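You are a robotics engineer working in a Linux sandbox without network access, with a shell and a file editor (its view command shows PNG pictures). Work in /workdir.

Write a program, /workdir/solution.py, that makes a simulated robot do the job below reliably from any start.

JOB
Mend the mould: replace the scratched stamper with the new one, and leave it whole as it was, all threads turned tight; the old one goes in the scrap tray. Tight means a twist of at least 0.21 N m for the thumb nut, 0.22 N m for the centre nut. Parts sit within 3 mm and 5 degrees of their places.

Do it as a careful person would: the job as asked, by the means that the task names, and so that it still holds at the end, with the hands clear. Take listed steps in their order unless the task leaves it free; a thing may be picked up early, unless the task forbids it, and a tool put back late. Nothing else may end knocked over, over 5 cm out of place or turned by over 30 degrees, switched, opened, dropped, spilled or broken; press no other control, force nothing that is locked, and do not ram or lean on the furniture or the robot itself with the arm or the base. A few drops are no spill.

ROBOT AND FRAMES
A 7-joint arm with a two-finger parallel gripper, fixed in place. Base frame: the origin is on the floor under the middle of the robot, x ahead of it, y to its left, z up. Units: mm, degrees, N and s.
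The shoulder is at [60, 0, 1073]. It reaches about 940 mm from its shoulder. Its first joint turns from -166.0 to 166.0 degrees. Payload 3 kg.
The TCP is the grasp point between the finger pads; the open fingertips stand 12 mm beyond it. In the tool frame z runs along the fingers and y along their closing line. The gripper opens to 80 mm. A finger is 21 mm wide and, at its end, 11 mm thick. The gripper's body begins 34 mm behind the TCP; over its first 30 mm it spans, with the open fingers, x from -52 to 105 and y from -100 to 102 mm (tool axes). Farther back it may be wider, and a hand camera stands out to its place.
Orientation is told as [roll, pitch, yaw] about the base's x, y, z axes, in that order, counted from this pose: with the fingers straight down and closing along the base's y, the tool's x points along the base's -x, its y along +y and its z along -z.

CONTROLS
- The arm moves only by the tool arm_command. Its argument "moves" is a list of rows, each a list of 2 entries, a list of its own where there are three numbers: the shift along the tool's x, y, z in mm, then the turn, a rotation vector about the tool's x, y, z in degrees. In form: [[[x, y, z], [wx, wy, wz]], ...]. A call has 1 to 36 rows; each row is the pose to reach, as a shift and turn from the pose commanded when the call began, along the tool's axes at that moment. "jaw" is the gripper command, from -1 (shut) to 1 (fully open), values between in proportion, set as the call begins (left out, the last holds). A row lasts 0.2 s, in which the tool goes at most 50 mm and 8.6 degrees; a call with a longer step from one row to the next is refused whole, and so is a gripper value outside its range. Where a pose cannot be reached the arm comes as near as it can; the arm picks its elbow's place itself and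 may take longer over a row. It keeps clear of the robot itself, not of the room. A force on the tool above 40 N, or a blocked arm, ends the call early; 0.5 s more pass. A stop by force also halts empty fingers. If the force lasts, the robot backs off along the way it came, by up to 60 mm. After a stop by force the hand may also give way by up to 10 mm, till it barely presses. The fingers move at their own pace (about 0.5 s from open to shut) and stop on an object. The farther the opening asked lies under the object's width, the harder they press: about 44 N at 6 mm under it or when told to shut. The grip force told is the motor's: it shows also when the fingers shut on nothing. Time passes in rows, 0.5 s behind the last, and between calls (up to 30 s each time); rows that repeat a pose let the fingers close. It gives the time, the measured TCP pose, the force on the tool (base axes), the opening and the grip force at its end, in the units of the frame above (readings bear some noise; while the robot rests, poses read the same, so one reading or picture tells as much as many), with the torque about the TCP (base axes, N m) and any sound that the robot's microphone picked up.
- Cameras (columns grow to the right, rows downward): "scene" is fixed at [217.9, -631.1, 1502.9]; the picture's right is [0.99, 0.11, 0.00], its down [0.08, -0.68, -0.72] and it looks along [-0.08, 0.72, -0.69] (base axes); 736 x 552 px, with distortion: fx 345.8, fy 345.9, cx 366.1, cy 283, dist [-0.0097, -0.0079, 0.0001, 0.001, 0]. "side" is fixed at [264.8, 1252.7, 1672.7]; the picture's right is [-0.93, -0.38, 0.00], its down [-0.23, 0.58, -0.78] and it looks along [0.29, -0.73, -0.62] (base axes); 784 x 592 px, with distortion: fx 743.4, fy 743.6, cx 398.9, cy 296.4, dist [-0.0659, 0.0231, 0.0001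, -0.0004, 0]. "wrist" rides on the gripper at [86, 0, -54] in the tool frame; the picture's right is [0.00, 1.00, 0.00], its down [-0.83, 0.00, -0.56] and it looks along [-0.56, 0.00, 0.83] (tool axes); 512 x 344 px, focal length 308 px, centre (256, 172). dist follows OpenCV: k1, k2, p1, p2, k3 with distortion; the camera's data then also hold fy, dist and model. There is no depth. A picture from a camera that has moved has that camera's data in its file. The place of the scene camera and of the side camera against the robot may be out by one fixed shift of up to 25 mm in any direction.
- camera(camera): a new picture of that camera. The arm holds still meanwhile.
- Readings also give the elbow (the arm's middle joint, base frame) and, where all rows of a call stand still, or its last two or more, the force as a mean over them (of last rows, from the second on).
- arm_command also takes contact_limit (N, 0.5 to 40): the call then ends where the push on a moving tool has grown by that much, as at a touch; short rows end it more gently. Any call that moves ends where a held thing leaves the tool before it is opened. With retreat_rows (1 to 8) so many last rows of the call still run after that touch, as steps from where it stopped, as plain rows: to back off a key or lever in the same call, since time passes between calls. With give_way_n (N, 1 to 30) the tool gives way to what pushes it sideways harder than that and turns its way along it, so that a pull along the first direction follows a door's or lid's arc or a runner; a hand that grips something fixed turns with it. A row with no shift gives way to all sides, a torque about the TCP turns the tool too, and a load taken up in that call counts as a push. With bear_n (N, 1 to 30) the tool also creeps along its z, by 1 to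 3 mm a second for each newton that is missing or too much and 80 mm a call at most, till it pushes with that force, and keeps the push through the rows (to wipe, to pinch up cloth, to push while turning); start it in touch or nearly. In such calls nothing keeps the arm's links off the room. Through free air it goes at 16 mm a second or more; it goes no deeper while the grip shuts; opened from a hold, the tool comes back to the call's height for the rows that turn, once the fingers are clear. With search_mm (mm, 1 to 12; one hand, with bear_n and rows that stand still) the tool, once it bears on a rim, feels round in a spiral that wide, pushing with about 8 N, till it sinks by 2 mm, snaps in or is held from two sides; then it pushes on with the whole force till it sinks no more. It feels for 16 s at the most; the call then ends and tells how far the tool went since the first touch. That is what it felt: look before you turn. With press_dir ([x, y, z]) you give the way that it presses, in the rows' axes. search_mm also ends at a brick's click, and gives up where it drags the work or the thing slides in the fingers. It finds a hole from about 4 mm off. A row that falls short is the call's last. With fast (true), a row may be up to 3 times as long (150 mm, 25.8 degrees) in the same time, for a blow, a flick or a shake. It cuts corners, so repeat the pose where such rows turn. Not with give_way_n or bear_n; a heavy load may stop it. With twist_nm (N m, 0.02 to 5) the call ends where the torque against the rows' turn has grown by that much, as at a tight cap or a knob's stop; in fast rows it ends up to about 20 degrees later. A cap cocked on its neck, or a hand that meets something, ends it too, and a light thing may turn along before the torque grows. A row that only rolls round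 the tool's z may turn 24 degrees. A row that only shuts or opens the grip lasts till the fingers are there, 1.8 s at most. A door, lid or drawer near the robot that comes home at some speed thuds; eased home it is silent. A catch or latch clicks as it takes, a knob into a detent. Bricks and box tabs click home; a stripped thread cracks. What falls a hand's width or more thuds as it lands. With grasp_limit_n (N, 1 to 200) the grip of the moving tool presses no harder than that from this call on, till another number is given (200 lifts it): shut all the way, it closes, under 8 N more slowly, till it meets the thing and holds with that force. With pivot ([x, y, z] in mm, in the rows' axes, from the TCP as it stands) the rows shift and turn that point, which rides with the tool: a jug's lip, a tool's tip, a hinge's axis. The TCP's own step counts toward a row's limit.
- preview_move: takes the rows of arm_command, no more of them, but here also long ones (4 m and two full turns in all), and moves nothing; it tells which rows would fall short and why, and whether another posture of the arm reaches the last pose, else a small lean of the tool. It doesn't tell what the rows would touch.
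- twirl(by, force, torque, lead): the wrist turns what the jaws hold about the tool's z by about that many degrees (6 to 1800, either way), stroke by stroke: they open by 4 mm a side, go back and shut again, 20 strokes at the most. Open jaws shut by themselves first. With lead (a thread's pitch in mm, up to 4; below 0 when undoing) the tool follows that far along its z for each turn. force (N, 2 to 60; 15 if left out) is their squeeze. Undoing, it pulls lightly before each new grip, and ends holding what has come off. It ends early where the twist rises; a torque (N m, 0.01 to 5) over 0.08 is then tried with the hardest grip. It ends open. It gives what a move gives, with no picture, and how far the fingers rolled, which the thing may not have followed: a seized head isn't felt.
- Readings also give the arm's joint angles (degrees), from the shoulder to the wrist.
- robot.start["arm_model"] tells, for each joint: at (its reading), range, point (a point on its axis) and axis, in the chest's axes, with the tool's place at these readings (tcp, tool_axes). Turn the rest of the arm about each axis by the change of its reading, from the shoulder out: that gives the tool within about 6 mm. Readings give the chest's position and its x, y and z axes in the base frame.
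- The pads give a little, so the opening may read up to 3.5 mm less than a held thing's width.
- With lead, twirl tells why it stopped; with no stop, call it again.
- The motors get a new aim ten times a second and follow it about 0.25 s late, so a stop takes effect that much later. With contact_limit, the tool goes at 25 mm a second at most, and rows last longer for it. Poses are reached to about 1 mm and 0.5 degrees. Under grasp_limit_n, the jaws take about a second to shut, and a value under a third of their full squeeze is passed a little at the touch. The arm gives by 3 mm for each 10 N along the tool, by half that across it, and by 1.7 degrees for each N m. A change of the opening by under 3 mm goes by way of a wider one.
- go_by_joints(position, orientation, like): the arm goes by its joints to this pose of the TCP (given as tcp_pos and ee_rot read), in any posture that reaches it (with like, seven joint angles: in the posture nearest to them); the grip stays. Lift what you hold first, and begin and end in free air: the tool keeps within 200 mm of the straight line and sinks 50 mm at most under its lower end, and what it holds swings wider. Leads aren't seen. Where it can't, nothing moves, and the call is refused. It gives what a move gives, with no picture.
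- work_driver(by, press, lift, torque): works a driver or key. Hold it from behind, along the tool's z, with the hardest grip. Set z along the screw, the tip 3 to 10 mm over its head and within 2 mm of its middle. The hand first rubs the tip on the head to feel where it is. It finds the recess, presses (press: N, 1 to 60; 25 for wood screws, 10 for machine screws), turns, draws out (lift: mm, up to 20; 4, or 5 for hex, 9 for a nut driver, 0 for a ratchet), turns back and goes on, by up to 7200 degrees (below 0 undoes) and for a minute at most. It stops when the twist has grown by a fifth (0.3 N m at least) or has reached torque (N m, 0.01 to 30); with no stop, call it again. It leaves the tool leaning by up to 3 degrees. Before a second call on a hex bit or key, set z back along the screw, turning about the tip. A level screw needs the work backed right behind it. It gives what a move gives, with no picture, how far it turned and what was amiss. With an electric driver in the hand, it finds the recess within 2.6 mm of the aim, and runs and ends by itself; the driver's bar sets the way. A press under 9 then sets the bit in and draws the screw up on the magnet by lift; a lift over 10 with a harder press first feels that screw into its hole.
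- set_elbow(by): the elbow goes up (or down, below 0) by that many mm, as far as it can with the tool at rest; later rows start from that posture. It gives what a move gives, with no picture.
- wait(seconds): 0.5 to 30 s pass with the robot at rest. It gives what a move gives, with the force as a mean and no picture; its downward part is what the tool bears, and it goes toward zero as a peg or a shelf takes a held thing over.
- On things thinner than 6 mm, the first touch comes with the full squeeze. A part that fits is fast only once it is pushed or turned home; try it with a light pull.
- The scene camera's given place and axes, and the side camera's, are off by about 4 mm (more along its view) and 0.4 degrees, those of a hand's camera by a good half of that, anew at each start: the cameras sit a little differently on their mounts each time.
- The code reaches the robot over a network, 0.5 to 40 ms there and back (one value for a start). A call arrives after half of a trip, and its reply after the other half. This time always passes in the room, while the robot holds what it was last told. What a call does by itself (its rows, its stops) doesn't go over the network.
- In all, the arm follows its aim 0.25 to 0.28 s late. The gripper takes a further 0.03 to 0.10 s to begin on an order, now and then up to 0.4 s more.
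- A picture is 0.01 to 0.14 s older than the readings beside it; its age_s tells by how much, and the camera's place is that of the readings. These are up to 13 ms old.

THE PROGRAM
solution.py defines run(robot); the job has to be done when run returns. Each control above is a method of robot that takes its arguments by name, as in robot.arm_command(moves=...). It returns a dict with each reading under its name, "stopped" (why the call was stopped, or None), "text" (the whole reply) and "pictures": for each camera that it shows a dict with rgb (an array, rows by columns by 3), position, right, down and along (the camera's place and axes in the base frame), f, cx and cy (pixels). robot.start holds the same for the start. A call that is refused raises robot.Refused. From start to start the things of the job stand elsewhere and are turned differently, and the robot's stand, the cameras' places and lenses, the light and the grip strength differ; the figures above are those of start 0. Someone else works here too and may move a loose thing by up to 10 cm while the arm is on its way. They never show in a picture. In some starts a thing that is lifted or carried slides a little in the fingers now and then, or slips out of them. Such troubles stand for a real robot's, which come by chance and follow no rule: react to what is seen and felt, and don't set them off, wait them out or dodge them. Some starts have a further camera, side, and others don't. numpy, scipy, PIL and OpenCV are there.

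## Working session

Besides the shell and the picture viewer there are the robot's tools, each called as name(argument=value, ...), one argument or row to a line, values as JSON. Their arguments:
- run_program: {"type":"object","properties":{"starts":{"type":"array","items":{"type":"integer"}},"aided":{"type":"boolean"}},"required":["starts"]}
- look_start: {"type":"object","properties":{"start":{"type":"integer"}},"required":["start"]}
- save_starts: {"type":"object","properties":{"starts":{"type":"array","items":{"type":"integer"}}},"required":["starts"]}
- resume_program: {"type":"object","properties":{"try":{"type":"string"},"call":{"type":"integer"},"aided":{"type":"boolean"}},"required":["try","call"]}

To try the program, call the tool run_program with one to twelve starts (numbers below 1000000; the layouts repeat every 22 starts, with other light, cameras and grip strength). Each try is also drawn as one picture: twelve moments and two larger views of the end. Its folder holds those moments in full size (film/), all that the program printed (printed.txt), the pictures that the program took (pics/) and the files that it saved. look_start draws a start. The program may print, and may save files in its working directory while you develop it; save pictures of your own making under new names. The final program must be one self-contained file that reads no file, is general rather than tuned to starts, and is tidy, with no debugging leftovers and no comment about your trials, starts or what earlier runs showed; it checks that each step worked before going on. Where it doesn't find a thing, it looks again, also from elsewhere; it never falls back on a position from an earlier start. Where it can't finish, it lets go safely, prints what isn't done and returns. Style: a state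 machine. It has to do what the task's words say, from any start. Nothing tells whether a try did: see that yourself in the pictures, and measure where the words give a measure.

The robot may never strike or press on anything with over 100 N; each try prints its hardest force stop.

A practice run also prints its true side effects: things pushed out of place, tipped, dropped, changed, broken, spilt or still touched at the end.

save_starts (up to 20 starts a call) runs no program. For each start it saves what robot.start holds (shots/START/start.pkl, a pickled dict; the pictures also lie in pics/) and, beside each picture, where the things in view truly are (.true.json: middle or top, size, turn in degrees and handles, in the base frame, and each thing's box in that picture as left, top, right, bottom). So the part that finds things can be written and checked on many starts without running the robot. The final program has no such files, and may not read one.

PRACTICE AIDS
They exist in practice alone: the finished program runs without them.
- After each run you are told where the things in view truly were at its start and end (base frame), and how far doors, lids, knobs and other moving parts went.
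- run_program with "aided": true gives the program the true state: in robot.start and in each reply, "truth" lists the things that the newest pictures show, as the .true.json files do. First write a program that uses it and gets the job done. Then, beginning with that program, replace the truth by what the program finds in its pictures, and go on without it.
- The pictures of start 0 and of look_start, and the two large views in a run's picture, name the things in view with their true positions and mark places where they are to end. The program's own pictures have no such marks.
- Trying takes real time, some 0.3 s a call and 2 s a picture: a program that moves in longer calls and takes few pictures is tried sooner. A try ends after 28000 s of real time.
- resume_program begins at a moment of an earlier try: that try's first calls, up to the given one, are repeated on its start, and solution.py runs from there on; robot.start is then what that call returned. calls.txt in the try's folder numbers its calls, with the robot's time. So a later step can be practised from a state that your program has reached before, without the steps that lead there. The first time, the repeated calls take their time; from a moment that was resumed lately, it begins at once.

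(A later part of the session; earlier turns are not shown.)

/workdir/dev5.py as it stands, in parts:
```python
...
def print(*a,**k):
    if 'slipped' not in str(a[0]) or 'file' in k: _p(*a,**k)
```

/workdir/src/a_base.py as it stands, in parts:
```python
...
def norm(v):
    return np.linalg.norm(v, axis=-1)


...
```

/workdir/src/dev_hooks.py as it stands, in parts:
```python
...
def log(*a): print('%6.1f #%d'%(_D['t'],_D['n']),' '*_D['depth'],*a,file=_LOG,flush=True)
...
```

```bash
cd /workdir; cat src/f_job.py; cat src/dev_hooks.py; cat dev5.py; cat ev.sh rs.sh lg.sh sh.py lib.py
```

```text
# ---------------------------------------------------------------- the job

class State(Enum):
    SURVEY = auto()
    UNSCREW_THUMB_NUTS = auto()
    LIFT_WASHERS = auto()
    LIFT_RING = auto()
    UNSCREW_CENTRE_NUT = auto()
    SCRAP_OLD_STAMPER = auto()
    FIT_NEW_STAMPER = auto()
    SCREW_ON_CENTRE_NUT = auto()
    FIT_RING = auto()
    FIT_WASHERS = auto()
    SCREW_ON_THUMB_NUTS = auto()
    TIGHTEN_THUMB_NUTS = auto()
    INSPECT = auto()
    DONE = auto()


MOST_TROUBLES = 25      # in one state


class Job:
    """Each state's method checks its own work and gives the next state.

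    After a trouble the hand is freed and the state is entered again; it goes on with what is left.
    """

    def __init__(self, robot):
        self.site = Site(robot)
        self.arm = self.site.arm
        self.scout = Scout(self.site)
        self.handler = Handler(self.site, self.scout)
        self.spanner = Spanner(self.site, self.handler)
        self.thumb_nuts, self.washers = [], []
        self.ring = self.centre_nut = self.old = self.new = None
        self.at_work = None
        self.troubles = (Trouble, robot.Refused)

    def run(self):
        state, setbacks = State.SURVEY, Counter()
        try:
            while state is not State.DONE:
                try:
                    state = getattr(self, state.name.lower())()
                except self.troubles as trouble:
                    print(f"{state.name}: {trouble}")
                    setbacks[state] += 1
                    if setbacks[state] > MOST_TROUBLES:
                        raise GiveUp(trouble) from trouble
                    self.free_hand()
            print("The mould is mended.")
        except GiveUp as reason:
            self.free_hand()
            print(f"Not done from {state.name} on: {reason}.")
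            for part in self.site.parts:
                print(f"  The {part.name} is {part.stage.value}.")
        self.withdraw()

    def free_hand(self):
        """Puts a held part down, or notes where a lost one went; then opens the fingers and rises."""
        site, arm = self.site, self.arm
        with suppress(GiveUp, *self.troubles):
            if site.load and arm.held_width and self.handler.draw_up():
                self.handler.park_load()
        with suppress(*self.troubles):
            if site.load and arm.held_width:
                arm.feel(site.bench.level + 13.0, force=3.0, speed=15.0)
        if site.load:
            site.load.part.pos, site.load.part.rot = site.load_pose()
            site.load.part.lost = True
        elif self.at_work and self.at_work.stage is Stage.PARKED:
            self.at_work.stage = Stage.LOOSE
        site.load, arm.held_width = None, None
        with suppress(*self.troubles):
            arm.set_jaw(min(arm.width + SPARE, 80.0))
            arm.rise(arm.pos[2] + 35.0, speed=25.0, contact_limit=12.0)

    def withdraw(self):
        if self.site.bench:
            try:
                self.arm.rise(self.site.bench.face[2] + 150.0)
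            except self.troubles:
                print("The hand could not be drawn back further.")

    # ------------------------------------------------------------ steps shared by the states

    def on_own_stud(self, nut):
        return apart(nut.pos, nut.seat) < 3.0 and nut.pos[2] < nut.seat[2] + 11.0

    def take_off(self, part):
        """Takes a part off the mould, or from where it fell, and lays it on the bench."""
        self.at_work = part
        for _ in range(8):
            if part.stage is Stage.LOOSE:
                self.scout.locate(part)
            if part.stage is Stage.PARKED:
                return
            if part.kind in (THUMB_NUT, CENTRE_NUT) and self.on_own_stud(part):
                self.spanner.unscrew(part)
                self.handler.park_load()
            else:
                self.handler.park(part)
        raise Trouble(f"the {part.name} does not lie flat")

    def put_on(self, part):
        """Puts a washer, the ring or the new stamper at its place."""
        self.at_work = part
        if part.stage is Stage.FITTED:
            return
        self.scout.locate(part)
        if norm(part.pos - part.seat) > 3.5 or not self.scout.is_seated(part):
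            rots = [self.site.bench.rot] if part.kind is RING else turn_z(np.array(ANY_TURN))
            self.handler.fetch(part, part.seat, rots)
            self.handler.slip_on(part)
            if not self.scout.is_seated(part):
                raise Trouble(f"the {part.name} is not at its place")
        part.pos, part.rot, part.stage = part.seat, self.site.bench.rot, Stage.FITTED

    def screw_on(self, nut):
        """Runs a nut down its stud till it is snug."""
        self.at_work = nut
        if nut.stage in (Stage.FITTED, Stage.TIGHT):
            return
        plan = self.spanner.plan(nut)
        if nut.stage is not Stage.MOUNTED:
            self.scout.locate(nut)
        if self.on_own_stud(nut):
            self.spanner.unscrew(nut)
        else:
            self.handler.fetch(nut, nut.seat, turn_z(np.array(ANY_TURN)), [plan.lean])
        self.spanner.run_down(nut, plan, self.spanner.start_thread(nut, plan))
        if not self.scout.is_seated(nut):
            raise Trouble(f"the {nut.name} binds before it is home")
        nut.pos, nut.stage = nut.seat, Stage.FITTED

    def tighten(self, nut):
        self.at_work = nut
        if nut.stage is not Stage.TIGHT:
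            self.spanner.tighten(nut)
            nut.stage = Stage.TIGHT

    def is_scrapped(self):
        """Looks whether the old stamper lies flat inside the tray."""
        old, bench = self.old, self.site.bench
        self.scout.locate(old)
        return (bench.in_tray(old.pos) > STAMPER.radius and tilt_of(old.rot) < 3.0
                and old.pos[2] < bench.level + TRAY_FLOOR + STAMPER.height / 2 + 3.0)

    # ------------------------------------------------------------ the states

    def survey(self):
        site = self.site
        site.bench, site.parts = None, []
        face, rot, views = self.scout.find_mould()
        site.bench = Bench(face, rot)

        def part(name, kind, stud=np.zeros(3)):
            seat = face + rot @ stud + SEATS[kind] * UP
            site.parts.append(Part(name, kind, seat, seat, rot))
            return site.parts[-1]

        self.thumb_nuts = [part(f"thumb nut {k + 1}", THUMB_NUT, stud) for k, stud in enumerate(STUDS)]
        self.washers = [part(f"washer {k + 1}", WASHER, stud) for k, stud in enumerate(STUDS)]
        self.ring, self.centre_nut = part("clamp ring", RING), part("centre nut", CENTRE_NUT)
        self.old = part("scratched stamper", STAMPER)
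        place = self.scout.survey(views)
        self.new = part("new stamper", STAMPER)
        self.new.pos, self.new.stage = place, Stage.PARKED
        site.bench.add_fixtures(self.new)
        self.scout.locate(self.new)
        self.scout.find_tray()
        self.handler.ring_spot(self.ring)
        return State.UNSCREW_THUMB_NUTS

    def unscrew_thumb_nuts(self):
        for nut in self.thumb_nuts:
            self.take_off(nut)
        return State.LIFT_WASHERS

    def lift_washers(self):
        for washer in self.washers:
            self.take_off(washer)
        return State.LIFT_RING

    def lift_ring(self):
        self.take_off(self.ring)
        self.handler.kept_free = []
        return State.UNSCREW_CENTRE_NUT

    def unscrew_centre_nut(self):
        self.take_off(self.centre_nut)
        return State.SCRAP_OLD_STAMPER

    def scrap_old_stamper(self):
        old, site = self.old, self.site
        self.at_work = old
        self.scout.find_tray()
        if old.stage is Stage.MOUNTED or not self.is_scrapped():
            goal = site.bench.tray[0] + (TRAY_FLOOR + STAMPER.height / 2) * UP
            self.handler.fetch(old, goal, turn_z(np.array(ANY_TURN)))
            site.travel(*self.handler.release_pose(goal))
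            self.handler.measure_load()
            self.handler.lower(*self.handler.release_pose(goal))
            self.handler.let_go()
            old.pos, old.rot, old.flat = at_height(old.pos, goal[2]), np.eye(3), True
            self.scout.find_tray()
            if not self.is_scrapped():
                raise Trouble("the scratched stamper is not inside the tray")
        old.stage = Stage.SCRAPPED
        return State.FIT_NEW_STAMPER

    def fit_new_stamper(self):
        self.put_on(self.new)
        return State.SCREW_ON_CENTRE_NUT

    def screw_on_centre_nut(self):
        self.screw_on(self.centre_nut)
        self.tighten(self.centre_nut)
        return State.FIT_RING

    def fit_ring(self):
        self.put_on(self.ring)
        return State.FIT_WASHERS

    def fit_washers(self):
        for washer in self.washers:
            self.put_on(washer)
        return State.SCREW_ON_THUMB_NUTS

    def screw_on_thumb_nuts(self):
        for nut in self.thumb_nuts:
            self.screw_on(nut)
        return State.TIGHTEN_THUMB_NUTS

    def tighten_thumb_nuts(self):
        for nut in self.thumb_nuts:
            self.tighten(nut)
        return State.INSPECT

    def inspect(self):
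        bench = self.site.bench
        self.scout.find_tray()
        if not self.is_scrapped():
            self.old.stage = Stage.LOOSE
            return State.SCRAP_OLD_STAMPER
        view = self.site.look(bench.face, 330.0, lean=-10.0)
        if find_pose([view], WHOLE_MOULD, bench.face, bench.rot, (2, 2, 2), (0, 0, 1))[2] < WELL_SEEN:
            raise GiveUp("the mould does not look whole")
        return State.DONE


def run(robot):
    Job(robot).run()

# ---- development hooks
import pickle, time, traceback, json, os
np.set_printoptions(precision=1,suppress=True,linewidth=220)
_LOG=open('log.txt','w'); _D={'t':0,'truth':[],'n':0,'shots':[],'depth':0}
def log(*a): print('%6.1f #%d'%(_D['t'],_D['n']),' '*_D['depth'],*a,file=_LOG,flush=True)
_SKIP=("stops so far",'time','tcp_pos','ee_rot','force:','ft_torque','gripper_width','finger_force','joint angles','elbow','chest','joints allow','mean force')
_NAMES={'thumb nut':('thumb nut',),'washer':('thick washer',),'centre nut':('centre nut',),'stamper':('stamper','scratched stamper'),'clamp ring':('clamp ring',)}
def _true(kind,pos):
    T=[t for t in _D['truth'] if t['name'] in _NAMES[kind.name]]
    if not T: return ''
    t=min(T,key=lambda t:norm(np.array(t['centre'])-pos)); return f"ERR {pos-np.array(t['centre'])-(.5*UP if kind is STAMPER else 0)} true tilt {t['tilt']} yaw {t['yaw']}"
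class _Spy:
    def __init__(s,r): s._r=r; s.start=r.start; s.Refused=r.Refused; _D['truth']=r.start.get('truth',[])
    def __getattr__(s,name):
        def call(**kw):
            try: r=getattr(s._r,name)(**kw)
            except s.Refused as e: log('REFUSED',e); raise
            _D['n']+=1; _D['t']=r.get('time',_D['t'])
            if name=='camera': _D['truth']=r.get('truth',[])
            else:
                extra=' / '.join(l for l in r['text'].split('\n') if l.strip() and not l.startswith(_SKIP))
                extra=extra.replace("the force on the tool changed by as much as was asked; the commanded pose now lies on the row's line, as far along as the tool got",'CONTACT').replace('; the commanded pose is now the measured one','')
                o={k:v for k,v in kw.items() if k not in('moves','press_dir')}
                log('.',len(kw.get('moves',[])),np.array(kw['moves'][-1]).ravel() if 'moves' in kw else name,o or '','->',r['tcp_pos'],r['ee_rot'],'F',r.get('mean force',r['force']),'m'*('mean force' in r),'T',r['ft_torque'],'w',r['gripper_width'],r['finger_force'],extra)
            return r
        return call
def _fmt(a):
    if isinstance(a,Part): return a.name
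    if isinstance(a,(float,int,str,bool,Strokes,np.bool_)) or a is None: return str(round(a,2) if isinstance(a,float) else a)
    if isinstance(a,np.ndarray): return str(a) if a.shape==(3,) else ('yaw%.0f/%.0f'%(tool_yaw(a),tilt_of(a)) if a.shape==(3,3) else '..')
    if isinstance(a,(tuple,list)) and len(a)<4: return '('+' '.join(map(_fmt,a))+')'
    return '_'
def _trace(cls,names,after=None):
    for name in names.split():
        def mk(f,name):
            def g(self,*a,**k):
                log('>',name,*map(_fmt,a)); _D['depth']+=1
                try: r=f(self,*a,**k)
                except Exception as e:
                    if not getattr(e,'seen',0): log('!!',name,type(e).__name__,e); e.seen=1
                    raise
                finally: _D['depth']-=1
                x=after(self,name,a,r) if after else ''
                if x or r is not None: log('<',name,_fmt(r),x or '')
                return r
            return g
        setattr(cls,name,mk(getattr(cls,name),name))
def _after(self,name,a,r):
    if name in('locate','examine'): p=a[0]; return f'{p.pos} tilt {np.degrees(np.arccos(np.clip(p.rot[2,2],-1,1))):.1f} yaw {angle_of(p.rot[:,0]):.1f} flat {p.flat} {_true(p.kind,p.pos)}'
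    if name=='is_seated': return _true(a[0].kind,a[0].seat)
    if name=='measure_load':
        L=self.site.load; p,R=self.site.load_pose(); return f'{L.part.name} in hand {L.pos} tilt {tilt_of(R):.1f} yaw {angle_of(R[:,0]):.1f} {_true(L.part.kind,p)}'
    if name=='find_mould': return f'eye {self.site.eye.offset} bench {self.site.eye.bench} yaw {angle_of(r[1][:,0]):.2f} '+_true(CENTRE_NUT,r[0]+21*UP)
    if name=='find_tray': return str(self.site.bench.tray)
_trace(Scout,'find_mould survey find_tray locate examine is_seated is_bare guesses',_after)
_trace(Handler,'choose_grasp rough_grasp drag_out take lift draw_up ease slide_down measure_load lower let_go choose_spot park_load park fetch hover feel_for_hole slip_on',_after)
_trace(Spanner,'plan unscrew comes_off start_thread run_down tighten')
_trace(Job,'free_hand '+' '.join(s.name.lower() for s in State if s is not State.DONE))
_fp=find_pose
def find_pose(views,shape,pos,rot,*a,**k):
    r=_fp(views,shape,pos,rot,*a,**k); log('fit',r[0]-pos,'tilt %.1f'%tilt_of(r[1]),'score %.2f'%r[2]); return r
_shoot=Eye.shoot
def _shoot2(self):
    v=_shoot(self); _D['shots'].append(dict(n=_D['n'],tag=str(_D['n']),p=v.hand[0],R=v.hand[1],w=v.hand[2],pic={k:x for k,x in v.picture.items() if k!='rgb'},truth=_D['truth'],eye=(self.offset,self.axes,self.bench)))
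    pickle.dump(_D['shots'],open('meta.pkl','wb')); log('shot',len(_D['shots'])-1); return v
Eye.shoot=_shoot2
def _map(job):
    b=job.site.bench
    if not b: return
    h=job.site.relief().heights[b.fine.index(b.coarse.places)]-b.level
    im=np.zeros(h.shape+(3,),np.uint8); im[b.steepness>0]=60; im[b.top()]+=30; im[b.bare()]=(200,150,110); im[b.looks['red']]=(0,0,160); im[h>.5]=np.stack([np.clip(255-h,0,255),np.clip(120+h*2,0,255),np.clip(h*4,0,255)],-1)[h>.5]
    for c,r in job.handler.kept_free: im[abs(apart(b.coarse.places,c)-r)<3]=255
    for r in WORK_RANGE+(797,): im[abs(apart(b.coarse.places,SHOULDER)-r)<2]=(0,255,255)
    cv2.imwrite(f"map{_D['n']}.png",im)
for _n in ('lift_ring','fit_new_stamper'):
    def _mk(f):
        def g(self): _map(self); return f(self)
        return g
    setattr(Job,_n,_mk(getattr(Job,_n)))
import builtins
_said=Counter()
def print(*a,**k):
    if 'file' not in k:
        _said[str(a)]+=1
        if _said[str(a)]>2 or str(a[0]).startswith('  The'): return
    builtins.print(*a,**k)
def run(robot):
    job=Job(_Spy(robot)); _D['job']=job
    try: DEV(job) if 'DEV' in globals() else job.run()
    except Exception: log(traceback.format_exc()); print(traceback.format_exc()[-200:])
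    _map(job); log('cpu',round(time.process_time()),'MB',__import__('resource').getrusage(0).ru_maxrss>>10)

_send=Arm.send; _R={}
def _slippy(self,poses,bound=False,**o):
    job=_D.get('job'); site=job and job.site
    if site and site.load and self.held_width and not bound and 'bear_n' not in o:
        rng=_R.setdefault('rng',np.random.default_rng(int(self.robot.start['tcp_pos'][0]*10+self.robot.start['joint angles'][3]*100)))
        way=poses[-1][0]-self.pos
        far=norm(way[:2])>20
        if (far or way[2]>8) and rng.random()<(0.33 if far else 0.08):
            k=int(rng.integers(0,len(poses)))
            if k and _send(self,poses[:k],bound,**o): return True
            log('INJECTED SLIP',site.load.part.name,site.load_pose()[0])
            rest=(poses[k:]+[poses[-1]]*3)[:3]; w=self.held_width; self.held_width=None
            _send(self,rest,True,jaw=self.jaw(w+8))
            self.held_width=w
            for _ in range(3): _send(self,[(self.pos,self.rot)]*3,True,jaw=-1.)
            return False
    return _send(self,poses,bound,**o)
Arm.send=_slippy
_p=print
def print(*a,**k):
    if 'slipped' not in str(a[0]) or 'file' in k: _p(*a,**k)
#!/bin/bash
# ev.sh run_start from_call to_call : main events
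awk -v a=$2 -v b=$3 '{n=substr($2,2)+0} n>=a && n<=b' /workdir/runs/$1/log.txt | grep 'INJECTED\|!!\|< examine T\|< locate\|> take\|> drag_out\|< rough_grasp\|> lower\|< lower F\|< choose_spot\|REFUSED\|< measure_load\|is_seated\|> feel_for\|is_bare F' | grep -v '> is_seated' | sed 's/  */ /g; s/ None//' | awk '{k=$0; sub(/^ *[0-9.]* #[0-9]* < (locate|examine True)/,"",k)} k!=p{print} {p=k}' | cut -d' ' -f3- | cut -c1-${W:-140}
#!/bin/bash
# rs.sh run : troubles of all starts of a run
for d in /workdir/runs/$1_*; do echo "== $(basename $d) $(tail -1 $d/log.txt | cut -c1-40)"; grep '!!\|REFUSED\|is_seated False\|slide_down False\|is_bare False\|lower False\|> drag_out\|rough_grasp (\|examine False\|> feel_for' $d/log.txt | cut -c1-${W:-110} | sed 's/  */ /g' | head -${N:-14}; done
#!/bin/bash
# lg.sh run_start [pattern of lines to drop]
f=$(ls -d /workdir/runs/$1* | tail -1)/log.txt
grep -v '^ *[0-9.]* #[0-9]* *\. \| shot [0-9]\| fit \[' $f | grep -v "${2:-NOTHING}" | cut -c1-${W:-200}
# sh.py cols scale run:idx[:x,y,half] ...
from lib import *
cols,sc=int(sys.argv[1]),float(sys.argv[2]); ims=[]
for a in sys.argv[3:]:
    run,idx=a.split(':')[:2]
    for i in map(int,idx.split(',')):
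        v,T=rview(run,i); im=v.picture['rgb'][...,::-1].copy()
        if a.count(':')>1: im=im[40:300,126:386]
        im=cv2.resize(im,None,fx=sc,fy=sc,interpolation=cv2.INTER_CUBIC if sc>1 else cv2.INTER_AREA)
        cv2.putText(im,f'{run[4:]}:{i}',(4,16),0,0.5,(0,255,255),1); ims.append(im)
while len(ims)%cols: ims.append(ims[0]*0)
cv2.imwrite('/tmp/a.png',np.vstack([np.hstack(ims[r:r+cols]) for r in range(0,len(ims),cols)]))
import glob,pickle,types,sys,time
src=''.join(open(f).read() for f in sorted(glob.glob('/workdir/src/[a-f]_*.py')))
exec(compile(src,'sol','exec'),globals())
from vw import load,mosaic,label
from ortho import truth
np.set_printoptions(precision=2,suppress=True,linewidth=220)
def fake_eye(s):
    st=pickle.load(open(f'/workdir/shots/{s}/start.pkl','rb')); r=types.SimpleNamespace(start=st); return Eye(r,Arm(r))
def draw(view,items,sc=1):
    im=cv2.resize(view.picture['rgb'][...,::-1],None,fx=sc,fy=sc,interpolation=cv2.INTER_CUBIC).copy()
    m=cv2.resize(view.clear,None,fx=sc,fy=sc)<.5; im[m]=im[m]*.6
    for shape,pos,rot in items:
        px,al,w=view.outline(shape,pos,rot)
        for p,k in zip(px,w):
            if k>0: cv2.circle(im,tuple(np.round((p+.5)*sc-.5).astype(int).tolist()),0,(0,255,0) if k==1 else (255,0,255),-1)
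    return im
def cal_eye(s):
    import os
    eye=fake_eye(s); f=f'/tmp/eye{s}.pkl'
    if not os.path.exists(f):
        S=load(f'017_start{s}'); th=truth(s); C=at_height(th['centre nut']['centre'],780); yaw=th['centre nut']['yaw']+90
        eye.calibrate([eye.view(x['pic'],(x['p'],x['R'],x['w'])) for x in S[:7]],C,turn_z(yaw)); pickle.dump((eye.offset,eye.axes),open(f,'wb'))
    eye.offset,eye.axes=pickle.load(open(f,'rb')); return eye
KIND={'thumb nut':THUMB_NUT,'thick washer':WASHER,'centre nut':CENTRE_NUT,'stamper':STAMPER,'scratched stamper':STAMPER,'clamp ring':RING}
def rview(run,i):
    """view i of a dev run, and its truth"""
    d=sorted(glob.glob(f'/workdir/runs/{run}*'))[-1]; M=pickle.load(open(d+'/meta.pkl','rb'))[i]
    fs=sorted(glob.glob(d+'/pics/*wrist.png'),key=lambda f:int(f.split('/')[-1].split('_')[0]))
    n=len(pickle.load(open(d+'/meta.pkl','rb'))); f=fs[len(fs)-n+i]
    pic=dict(M['pic'],rgb=cv2.imread(f)[...,::-1].copy()); off,ax,bench=M['eye']
    return View(pic,bench,M['p']+M['R']@off,M['R']@ax,(M['p'],M['R'],M['w'])),M['truth']
```

```bash
cd /workdir; ls runs | tail -12; ./ev.sh 029_start51 0 99999 | tail -70
```

```text
028_start38
028_start39
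028_start41
028_start42
029_start44
029_start50
029_start51
029_start53
029_start54
029_start56
029_start61
029_start65
< examine True [ 225.4 -670.7 747.4] tilt 5.0 yaw 0.0 flat False ERR [ 107.4 -190.7 -11.6] true tilt 90 yaw 76.0
< choose_spot [ 40. -584.1 739.1] 
< rough_grasp ([ 225.4 -670.7 756.9] yaw-90/0 50.0) 
> take centre nut [ 225.4 -670.7 756.9] yaw-90/0 50.0
!! take Trouble the fingers hold 31 mm in place of 38 mm
< examine True [ 431.7 -686.8 794.2] tilt 77.6 yaw -152.4 flat False ERR [ 313.7 -206.8 35.2] true tilt 90 yaw 76.0
< choose_spot [ 36. -580.1 739.1] 
> drag_out centre nut
< examine True [ 438.3 -689.6 808.5] tilt 73.4 yaw 3.9 flat False ERR [ 320.3 -209.6 49.5] true tilt 90 yaw 76.0
< choose_spot [ 40. -584.1 739.1] 
> drag_out centre nut
< examine True [ 440. -690.2 809.3] tilt 71.4 yaw -176.7 flat False ERR [ 322. -210.2 50.3] true tilt 90 yaw 76.0
< choose_spot [ 32. -588.1 739.1] 
> drag_out centre nut
< examine True [ 437.5 -687.7 793.9] tilt 71.5 yaw -175.8 flat False ERR [ 319.5 -207.7 34.9] true tilt 90 yaw 76.0
< choose_spot [ 36. -584.1 739.1] 
> drag_out centre nut
< examine True [ 440.1 -691.3 808.2] tilt 70.2 yaw -177.5 flat False ERR [ 322.1 -211.3 49.2] true tilt 90 yaw 76.0
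!! fetch Trouble no grasp of the centre nut serves
< examine True [ 434.2 -687.9 795.8] tilt 73.1 yaw -172.2 flat False ERR [ 316.2 -207.9 36.8] true tilt 90 yaw 76.0
< choose_spot [ 36. -580.1 739.1] 
> drag_out centre nut
< examine True [ 440.6 -696.6 807.7] tilt 70.4 yaw -176.6 flat False ERR [ 322.6 -216.6 48.7] true tilt 90 yaw 76.0
< choose_spot [ 32. -580.1 739.1] 
> drag_out centre nut
< examine True [ 228.4 -666.8 747.2] tilt 8.4 yaw -0.9 flat False ERR [ 110.4 -186.8 -11.8] true tilt 90 yaw 76.0
< choose_spot [ 40. -584.1 739.1] 
< rough_grasp ([ 228.4 -666.8 758.2] yaw-6/8 50.0) 
> take centre nut [ 228.4 -666.8 758.2] yaw-6/8 50.0
!! take Trouble the fingers hold 32 mm in place of 38 mm
< examine True [ 225.1 -663.4 756.5] tilt 18.6 yaw -4.5 flat False ERR [ 107.1 -183.4 -2.5] true tilt 90 yaw 76.0
< choose_spot [ 40. -584.1 739.1] 
> take centre nut [ 223.6 -662.5 761.7] yaw-35/19 50.0
!! take Trouble the fingers hold 31 mm in place of 38 mm
< examine True [ 439.3 -667.7 765.5] tilt 78.8 yaw 3.2 flat False ERR [ 321.3 -187.7 6.5] true tilt 90 yaw 76.0
< choose_spot [ 36. -584.1 739.1] 
> drag_out centre nut
< examine True [ 498.1 -474.7 800.1] tilt 0.0 yaw -0.1 flat True ERR [380.1 5.3 41.1] true tilt 90 yaw 76.0
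> take centre nut [ 498.1 -474.7 805.6] yaw-30/0 50.0
!! take Trouble the fingers hold 31 mm in place of 38 mm
< examine True [ 498.7 -468. 791.5] tilt 17.2 yaw -178.6 flat False ERR [380.7 12. 32.5] true tilt 90 yaw 76.0
!! unscrew Trouble the fingers hold 7 mm in place of 38 mm
< examine True [ 499. -468.8 789.3] tilt 11.0 yaw 0.1 flat False ERR [381. 11.2 30.3] true tilt 90 yaw 76.0
!! unscrew Trouble the fingers hold 7 mm in place of 38 mm
< examine True [ 500. -468.8 788.1] tilt 9.3 yaw 1.2 flat False ERR [382. 11.2 29.1] true tilt 90 yaw 76.0
!! unscrew Trouble the fingers hold 8 mm in place of 38 mm
< examine True [ 499.5 -468.5 789. ] tilt 3.3 yaw 0.1 flat False ERR [381.5 11.5 30. ] true tilt 90 yaw 76.0
!! unscrew Trouble the fingers hold 8 mm in place of 38 mm
< examine True [ 499.8 -467.8 789.1] tilt 9.6 yaw -0.6 flat False ERR [381.8 12.2 30.1] true tilt 90 yaw 76.0
!! unscrew Trouble the fingers hold 7 mm in place of 38 mm
< examine True [ 499.4 -465.9 794.6] tilt 15.4 yaw 0.9 flat False ERR [381.4 14.1 35.6] true tilt 90 yaw 76.0
!! unscrew Trouble the fingers hold 8 mm in place of 38 mm
< examine True [ 499.6 -468.9 789.6] tilt 24.1 yaw -173.6 flat False ERR [381.6 11.1 30.6] true tilt 90 yaw 76.0
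!! unscrew Trouble the fingers hold 7 mm in place of 38 mm
< examine True [ 498.9 -467.7 792.7] tilt 11.4 yaw 0.7 flat False ERR [380.9 12.3 33.7] true tilt 90 yaw 76.0
!! unscrew Trouble the fingers hold 7 mm in place of 38 mm
< examine True [ 499.4 -468.6 788.6] tilt 9.4 yaw 0.0 flat False ERR [381.4 11.4 29.6] true tilt 90 yaw 76.0
!! unscrew Trouble the fingers hold 8 mm in place of 38 mm
< examine True [ 498.9 -470.5 790.5] tilt 14.5 yaw 2.0 flat False ERR [380.9 9.5 31.5] true tilt 90 yaw 76.0
!! unscrew Trouble the fingers hold 31 mm in place of 38 mm
< examine True [ 500. -468.5 788.2] tilt 14.5 yaw -179.4 flat False ERR [382. 11.5 29.2] true tilt 90 yaw 76.0
!! unscrew Trouble the fingers hold 7 mm in place of 38 mm
< examine True [ 499.8 -468.7 790.1] tilt 8.3 yaw -0.4 flat False ERR [381.8 11.3 31.1] true tilt 90 yaw 76.0
!! unscrew Trouble the fingers hold 7 mm in place of 38 mm
< examine True [ 499.2 -467.1 792.6] tilt 10.0 yaw -0.3 flat False ERR [381.2 12.9 33.6] true tilt 90 yaw 76.0
!! unscrew Trouble the fingers hold 7 mm in place of 38 mm
< examine True [ 500.2 -469. 790.2] tilt 7.6 yaw -4.0 flat False ERR [382.2 11. 31.2] true tilt 90 yaw 76.0
!! unscrew Trouble the fingers hold 7 mm in place of 38 mm
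< examine True [ 499.8 -468.1 791.3] tilt 7.8 yaw 0.4 flat False ERR [381.8 11.9 32.3] true tilt 90 yaw 76.0
!! unscrew Trouble the fingers hold 8 mm in place of 38 mm
```

```bash
cd /workdir; grep -n 'INJECTED' runs/029_start51/log.txt | cut -c1-120 | tail -4; n=$(grep -n 'INJECTED' runs/029_start51/log.txt | tail -1 | cut -d: -f1); sed -n "$((n-12)),$((n+230))p" runs/029_start51/log.txt | grep -v '^ *[0-9.]* #[0-9]* *\. \| fit \[' | sed 's/  */ /g' | cut -c1-170 | head -60; grep 'find_tray' runs/029_start51/log.txt | tail -1; ls runs/029_start51
```

```text
1036: 936.8 #532       INJECTED SLIP clamp ring [ 193.8 -481.9  763.1]
1387:1211.3 #691     INJECTED SLIP new stamper [ 416.1 -455.6  842.8]
1504:1282.4 #738     INJECTED SLIP centre nut [ 112.7 -565.6  782.4]
1600:1335.2 #770     INJECTED SLIP centre nut [ 111.6 -557.   782.2]
1330.1 #766 > draw_up
1332.3 #767 < draw_up True 
1332.3 #767 > measure_load
1332.3 #768 shot 110
1332.3 #768 < measure_load _ centre nut in hand [-2.7 -0.2 7. ] tilt 0.0 yaw -0.1 ERR [-0.2 -1.2 -2.1] true tilt 180 yaw -175.0
1332.3 #768 > start_thread centre nut Strokes(lean=0.0, least=np.float64(-95.0), most=np.float64(185.0))
1332.3 #768 > hover centre nut yaw-222/0
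1335.2 #770 INJECTED SLIP centre nut [ 111.6 -557. 782.2]
1338.7 #772 !! hover Dropped the part has slipped out of the fingers
1338.7 #772 > free_hand
1341.9 #774 > screw_on_centre_nut
1341.9 #774 > plan centre nut
1341.9 #774 < plan Strokes(lean=0.0, least=np.float64(-95.0), most=np.float64(185.0)) 
1341.9 #774 > locate centre nut
1345.3 #776 shot 111
1345.3 #776 > guesses centre nut _
1345.3 #776 < guesses ([ 229.4 -661.4 764.1] [ 112.4 -490.4 747.1] [ 430.4 -679.4 798.2]) 
1345.3 #776 > examine centre nut [ 229.4 -661.4 764.1] -78.92
1347.8 #778 shot 112
1350.7 #780 shot 113
1350.7 #780 < examine True [ 229.3 -670.4 749.4] tilt 9.7 yaw 0.1 flat False ERR [ 111.3 -190.4 -9.6] true tilt 90 yaw 76.0
1350.7 #780 < locate None [ 229.3 -670.4 749.4] tilt 9.7 yaw 0.1 flat False ERR [ 111.3 -190.4 -9.6] true tilt 90 yaw 76.0
1350.7 #780 > fetch centre nut [ 500. -468.1 800.1] .. (0.0)
1350.7 #780 > park centre nut
1350.7 #780 > choose_spot centre nut
1350.7 #780 < choose_spot [ 40. -584.1 739.1] 
1350.7 #780 > choose_grasp centre nut [ 40. -584.1 747.1] ..
1350.7 #780 < choose_grasp ([ 228.2 -670.1 757.9] yaw-15/0 50.0) 
1350.7 #780 > take centre nut [ 228.2 -670.1 757.9] yaw-15/0 50.0
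1363.8 #784 !! take Trouble the fingers hold 31 mm in place of 38 mm
1363.8 #784 > free_hand
1367.1 #786 > screw_on_centre_nut
1367.1 #786 > plan centre nut
1367.1 #786 < plan Strokes(lean=0.0, least=np.float64(-95.0), most=np.float64(185.0)) 
1367.1 #786 > locate centre nut
1370.0 #788 shot 114
1370.0 #788 > guesses centre nut _
1370.0 #788 < guesses ([ 228.5 -665. 764.1] [ 429.5 -683. 805.4] [ 369.5 -668. 769.9]) 
1370.0 #788 > examine centre nut [ 228.5 -665. 764.1] -75.83
1372.2 #790 shot 115
1375.0 #792 shot 116
1375.0 #792 < examine False [ 229.3 -670.4 749.4] tilt 9.7 yaw 0.1 flat False ERR [ 111.3 -190.4 -9.6] true tilt 90 yaw 76.0
1375.0 #792 > examine centre nut [ 429.5 -683. 805.4] -75.83
1382.5 #794 shot 117
1385.0 #796 shot 118
1394.3 #798 shot 119
1397.2 #800 shot 120
1397.2 #800 < examine False [ 229.3 -670.4 749.4] tilt 9.7 yaw 0.1 flat False ERR [ 111.3 -190.4 -9.6] true tilt 90 yaw 76.0
1397.2 #800 > examine centre nut [ 369.5 -668. 769.9] -75.83
1410.7 #802 shot 121
1413.5 #804 shot 122
1424.0 #806 shot 123
1430.6 #809 shot 124
1430.6 #809 < examine False [ 229.3 -670.4 749.4] tilt 9.7 yaw 0.1 flat False ERR [ 111.3 -190.4 -9.6] true tilt 90 yaw 76.0
1444.3 #811 shot 125
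1444.3 #811 > guesses centre nut _
1444.3 #811 < guesses ([ 228.4 -675.9 764.1] [ 108.4 -459.9 747.1] [ 426.4 -567.9 787.1]) 
1444.3 #811 > examine centre nut [ 228.4 -675.9 764.1] 74.18
1446.5 #813 shot 126
1449.3 #815 shot 127
1193.6 #679   < find_tray None (array([ 234. , -670.1,  739.1]), 90.0, array([224., 234.]))
calls.txt
film
film.png
log.txt
map1423.png
map476.png
map504.png
map536.png
map681.png
map695.png
meta.pkl
pics
printed.txt
solution.py
```

```bash
cd /workdir; python3 sh.py 2 1.2 029_start51:111,112,114,125
```

```text
(no output)
```

View /tmp/a.png

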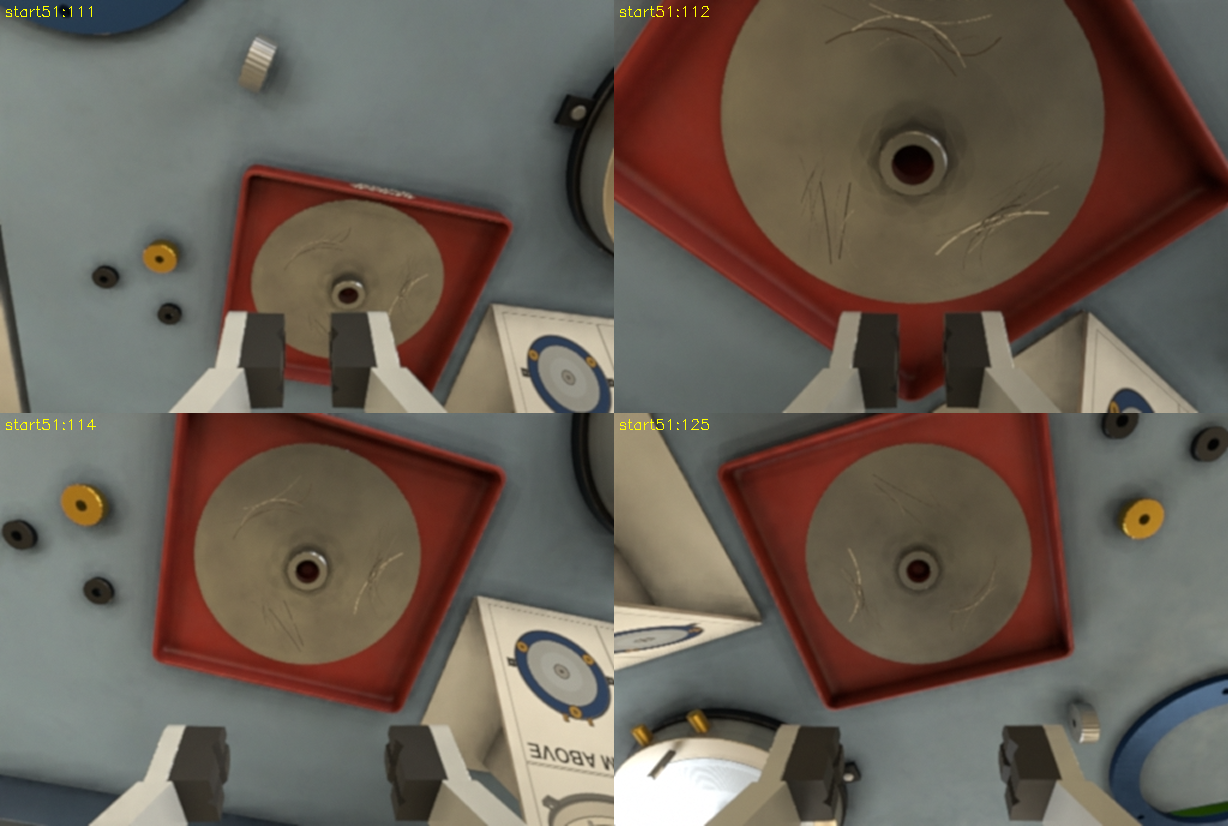

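```bash
cd /workdir; cat > ex.py <<'E'
import re,glob,sys,numpy as np
rows=[]
for f in sorted(glob.glob('runs/02[4-9]_*/log.txt')+glob.glob('runs/03*/log.txt')):
    if len(sys.argv)>1 and not any(a in f for a in sys.argv[1:]): continue
    cur=None
    for l in open(f):
        if '> examine' in l: cur=dict(name=re.search(r'examine (.*?) \[',l).group(1),s=[],shots=[],all=[])
        elif cur is not None:
            if ' shot ' in l: cur['shots'].append(int(l.split()[-1])); cur['s']=[]
            m=re.search(r'score ([\d.]+)',l)
            if m: cur['s'].append(float(m.group(1)))
            if '< examine' in l:
                if 'examine True' in l and 'ERR' in l:
                    e=np.array(re.search(r'ERR \[(.*?)\]',l).group(1).split(),float)
                    p=re.search(r'True \[(.*?)\] tilt ([\d.]+)',l)
                    rows.append((cur['name'].rstrip(' 123'),np.linalg.norm(e),max(cur['s']),f.split('/')[1],cur['shots'],p.group(1),p.group(2)))
                cur=None
for name in sorted({r[0] for r in rows}):
    t=[r for r in rows if r[0]==name and r[1]<10]; fl=[r for r in rows if r[0]==name and r[1]>=10]
    print(name,'true',len(t),np.sort([r[2] for r in t])[:14]); print('   false',len(fl),np.sort([r[2] for r in fl])[::-1][:14])
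    if name!='centre nut':
        for r in fl[:12]: print('      ',r[3],r[4],'err %.0f'%r[1],r[2],r[5],r[6])
E
python3 ex.py
```

```text
centre nut true 17 [0.61 0.78 0.79 0.8  0.8  0.8  0.81 0.81 0.82 0.82 0.82 0.82 0.82 0.82]
   false 31 [0.7  0.7  0.7  0.69 0.69 0.69 0.68 0.68 0.68 0.68 0.68 0.68 0.68 0.66]
clamp ring true 19 [0.82 0.84 0.84 0.85 0.85 0.85 0.88 0.88 0.88 0.89 0.89 0.89 0.9  0.91]
   false 0 []
new stamper true 5 [0.73 0.84 0.84 0.86 0.9 ]
   false 0 []
scratched stamper true 2 [0.85 0.96]
   false 0 []
thumb nut true 108 [0.6  0.64 0.65 0.67 0.69 0.71 0.72 0.73 0.76 0.79 0.81 0.82 0.84 0.84]
   false 0 []
washer true 87 [0.73 0.73 0.74 0.75 0.76 0.77 0.78 0.79 0.79 0.8  0.8  0.8  0.81 0.81]
   false 8 [0.7  0.7  0.68 0.67 0.66 0.62 0.57 0.55]
       024_start21 [84, 85] err 44 0.68 668.6 217.5 745.8 0.6
       024_start21 [87, 88] err 42 0.7 667.  217.  748.7 6.1
       025_start1 [82, 83, 84, 85] err 26 0.67 410.  343.  753.3 73.9
       025_start1 [104, 105, 106, 107] err 34 0.62 445.2 330.3 781.3 86.7
       025_start1 [160, 161, 162, 163] err 61 0.55 574.  393.8 771.  84.7
       029_start44 [64, 65, 66, 67] err 360 0.57 716.6 332.6 773.7 83.2
       029_start44 [69, 70, 71, 72] err 309 0.66 618.8 278.6 771.7 86.1
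       029_start54 [178, 179] err 93 0.7 567.  368.1 750.7 7.2
```

```bash
cd /workdir; ./ev.sh 029_start54 0 99999 | tail -32 | head -24; ./ev.sh 029_start61 0 99999 | grep -n -B3 '!!' | grep -v 'Dropped\|INJECTED' | tail -50
```

```text
< choose_spot [592.2 147.6 739.9] 
> drag_out washer 2
!! drag_out Trouble the washer 2 lies where the fingers cannot get at it
< examine True [644.7 317. 742.6] tilt 1.7 yaw -0.0 flat False ERR [-0.3 -1. -1.4] true tilt 180 yaw 153.0
< choose_spot [592.2 147.6 739.9] 
> drag_out washer 2
!! drag_out Trouble the washer 2 lies where the fingers cannot get at it
< examine True [645.2 317.9 742.6] tilt 0.8 yaw -0.0 flat False ERR [ 0.2 -0.1 -1.4] true tilt 180 yaw 153.0
< choose_spot [592.2 147.6 739.9] 
> drag_out washer 2
!! drag_out Trouble the washer 2 lies where the fingers cannot get at it
< examine True [567. 368.1 750.7] tilt 7.2 yaw -0.5 flat False ERR [-78. 50.1 6.7] true tilt 180 yaw 153.0
< choose_spot [564.2 159.6 739.9] 
< rough_grasp ([567. 362.5 759.7] yaw90/20 36.0) 
> take washer 2 [567. 362.5 759.7] yaw90/20 36.0
!! lift Trouble the washer 2 does not come free
< examine True [645.2 318.4 742.7] tilt 0.4 yaw -0.0 flat False ERR [ 0.2 0.4 -1.3] true tilt 180 yaw 153.0
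< choose_spot [592.2 147.6 739.9] 
> drag_out washer 2
!! drag_out Trouble the washer 2 lies where the fingers cannot get at it
< examine True [644.8 317.5 743.8] tilt 3.3 yaw -0.1 flat False ERR [-0.2 -0.5 -0.2] true tilt 180 yaw 153.0
< choose_spot [592.2 147.6 739.9] 
> drag_out washer 2
!! drag_out Trouble the washer 2 lies where the fingers cannot get at it
145-< measure_load _ clamp ring in hand [ -0.1 -101.9 6.3] tilt 1.6 yaw 7.6 ERR [-0.2 -0.4 0.6] true tilt 3 yaw -82.0
--
150-< measure_load _ clamp ring in hand [ -0. -102.1 7.7] tilt 11.5 yaw 6.9 ERR [-0.2 -1.1 1.2] true tilt 13 yaw -82.0
151-< measure_load _ clamp ring in hand [ -0.9 -101.9 8.6] tilt 2.7 yaw 8.0 ERR [ 1.2 0. -0.7] true tilt 3 yaw -82.0
--
158-< measure_load _ clamp ring in hand [ -0.8 -101.7 10.9] tilt 0.1 yaw 0.2 ERR [0.4 0.3 0.3] true tilt 1 yaw -90.0
159-< measure_load _ clamp ring in hand [ -0.7 -101.6 11.7] tilt 0.8 yaw 0.5 ERR [-0.7 -0.6 -2.4] true tilt 0 yaw -90.0
160-< is_seated False ERR [ 0.4 -1.7 -0.7] true tilt 0 yaw -90.0
161:!! fit_ring Trouble the clamp ring is not at its place
--
165-> take washer 1 [590.3 -92.4 752.8] yaw12/0 36.0
166-< measure_load _ washer 1 in hand [-1.2 0.3 9.5] tilt 0.0 yaw -32.7 ERR [ 1.3 1.2 -1.5] true tilt 0 yaw -123.0
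169-< examine True [592. 59.3 738.5] tilt 8.1 yaw -0.3 flat False ERR [ 2. 1.3 -5.5] true tilt 180 yaw -67.0
170-< choose_spot [590.4 -90.7 739.3] 
171-> drag_out washer 1
172:!! drag_out Trouble the washer 1 lies where the fingers cannot get at it
--
187-> take washer 2 [ 528.4 -119.3 752.8] yaw-0/0 36.0
188-< measure_load _ washer 2 in hand [2.6 0.3 9.5] tilt 0.0 yaw 30.0 ERR [ 1.8 0. -0.8] true tilt 0 yaw 70.0
--
202-< locate [624.3 542.6 747.3] tilt 0.0 yaw 30.0 flat True ERR [-1.7 0.6 -0.7] true tilt 0 yaw 22.0
203-> take thumb nut 1 [624.3 542.6 752.8] yaw60/0 42.0
204-< measure_load _ thumb nut 1 in hand [-1.4 0.3 7.5] tilt 0.0 yaw 30.0 ERR [-0.4 0.8 -0.8] true tilt 1 yaw 20.0
206-< examine True [602. 464.6 744.2] tilt 172.6 yaw 179.4 flat False ERR [ 2. -0.4 -3.8] true tilt 180 yaw -112.0
207-< choose_spot [502.4 569.3 739.3] 
208-> drag_out thumb nut 1
209:!! drag_out Trouble the thumb nut 1 lies where the fingers cannot get at it
210-< examine True [599.2 463.5 746.7] tilt 176.2 yaw 179.9 flat False ERR [-0.8 -1.5 -1.3] true tilt 180 yaw -112.0
211-< choose_spot [502.4 569.3 739.3] 
212-> drag_out thumb nut 1
213:!! drag_out Trouble the thumb nut 1 lies where the fingers cannot get at it
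--
216-< rough_grasp ([602. 471.2 755.9] yaw75/10 42.0) 
217-> take thumb nut 1 [602. 471.2 755.9] yaw75/10 42.0
220-< examine True [593. 467.4 746.8] tilt 170.6 yaw 178.1 flat False ERR [ 1. 0.4 -1.2] true tilt 180 yaw -113.0
221-< choose_spot [506.4 569.3 739.3] 
222-> drag_out thumb nut 1
223:!! drag_out Trouble the thumb nut 1 lies where the fingers cannot get at it
224-< examine True [592.6 467.1 745.2] tilt 169.0 yaw -177.0 flat False ERR [ 0.6 0.1 -2.8] true tilt 180 yaw -113.0
225-< choose_spot [502.4 569.3 739.3] 
226-> drag_out thumb nut 1
227:!! drag_out Trouble the thumb nut 1 lies where the fingers cannot get at it
228-< examine True [591.1 466.6 746.6] tilt 176.8 yaw 179.9 flat False ERR [-0.9 -0.4 -1.4] true tilt 180 yaw -113.0
229-< choose_spot [502.4 569.3 739.3] 
230-> drag_out thumb nut 1
231:!! drag_out Trouble the thumb nut 1 lies where the fingers cannot get at it
--
250-> lower [449. 604. 760.2] yaw-214/50
251-< examine True [453.8 602.4 747.3] tilt 0.0 yaw -0.0 flat True ERR [-0.2 0.4 -0.7] true tilt 0 yaw 39.0
252-> take thumb nut 1 [453.8 602.4 752.8] yaw75/0 42.0
```

```bash
cd /workdir; for r in 029_start54 029_start61; do grep -n -B14 '> drag_out' runs/$r/log.txt | grep ' shot \|drag_out' | awk '{print $NF}' | tr '\n' ' ' | cut -c1-200; echo; grep '< find_mould\|< find_tray' runs/$r/log.txt | cut -c1-170| tail -2; done; grep -B40 '> drag_out' runs/029_start61/log.txt | grep ' shot ' | awk '{print $NF}' | tr '\n' ' '; echo;  grep -B40 '> drag_out' runs/029_start54/log.txt | grep ' shot ' | awk '{print $NF}' | tr '\n' ' '
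```

```text
94 95 2 97 98 2 102 103 2 107 108 2 113 2 117 118 2 2 125 126 2 130 131 2 135 136 2 140 141 2 145 146 2 150 151 2 155 156 2 160 161 2 165 166 2 170 171 2 175 176 2 183 184 2 188 189 2 195 196 2 200 20

 710.9 #401   < find_tray None (array([769.2, 233.6, 739.9]), 90.0, array([234., 222.]))
 737.6 #416   < find_tray None (array([768.2, 233.6, 739.9]), 90.0, array([234., 224.]))
136 137 1 163 164 1 166 167 1 1 1 1 1 

 833.9 #475   < find_tray None (array([717.4,  83.3, 739.3]), 0.0, array([224., 234.]))
2312.0 #1370   < find_tray None (array([718.4,  87.3, 739.3]), 90.0, array([234., 224.]))
134 135 136 137 161 162 163 164 165 166 167 171 172 173 174 175 176 177 178 179 185 186 
92 93 94 95 96 97 98 100 101 102 103 105 106 107 108 111 112 113 115 116 117 118 119 120 121 123 124 125 126 128 129 130 131 133 134 135 136 138 139 140 141 143 144 145 146 148 149 150 151 153 154 155 156 158 159 160 161 163 164 165 166 168 169 170 171 173 174 175 176 181 182 183 184 186 187 188 189 193 194 195 196 198 199 200 201 
```

```bash
cd /workdir; python3 sh.py 3 1.0 029_start54:94,95,178 029_start61:136,163,171
```

```text
(no output)
```

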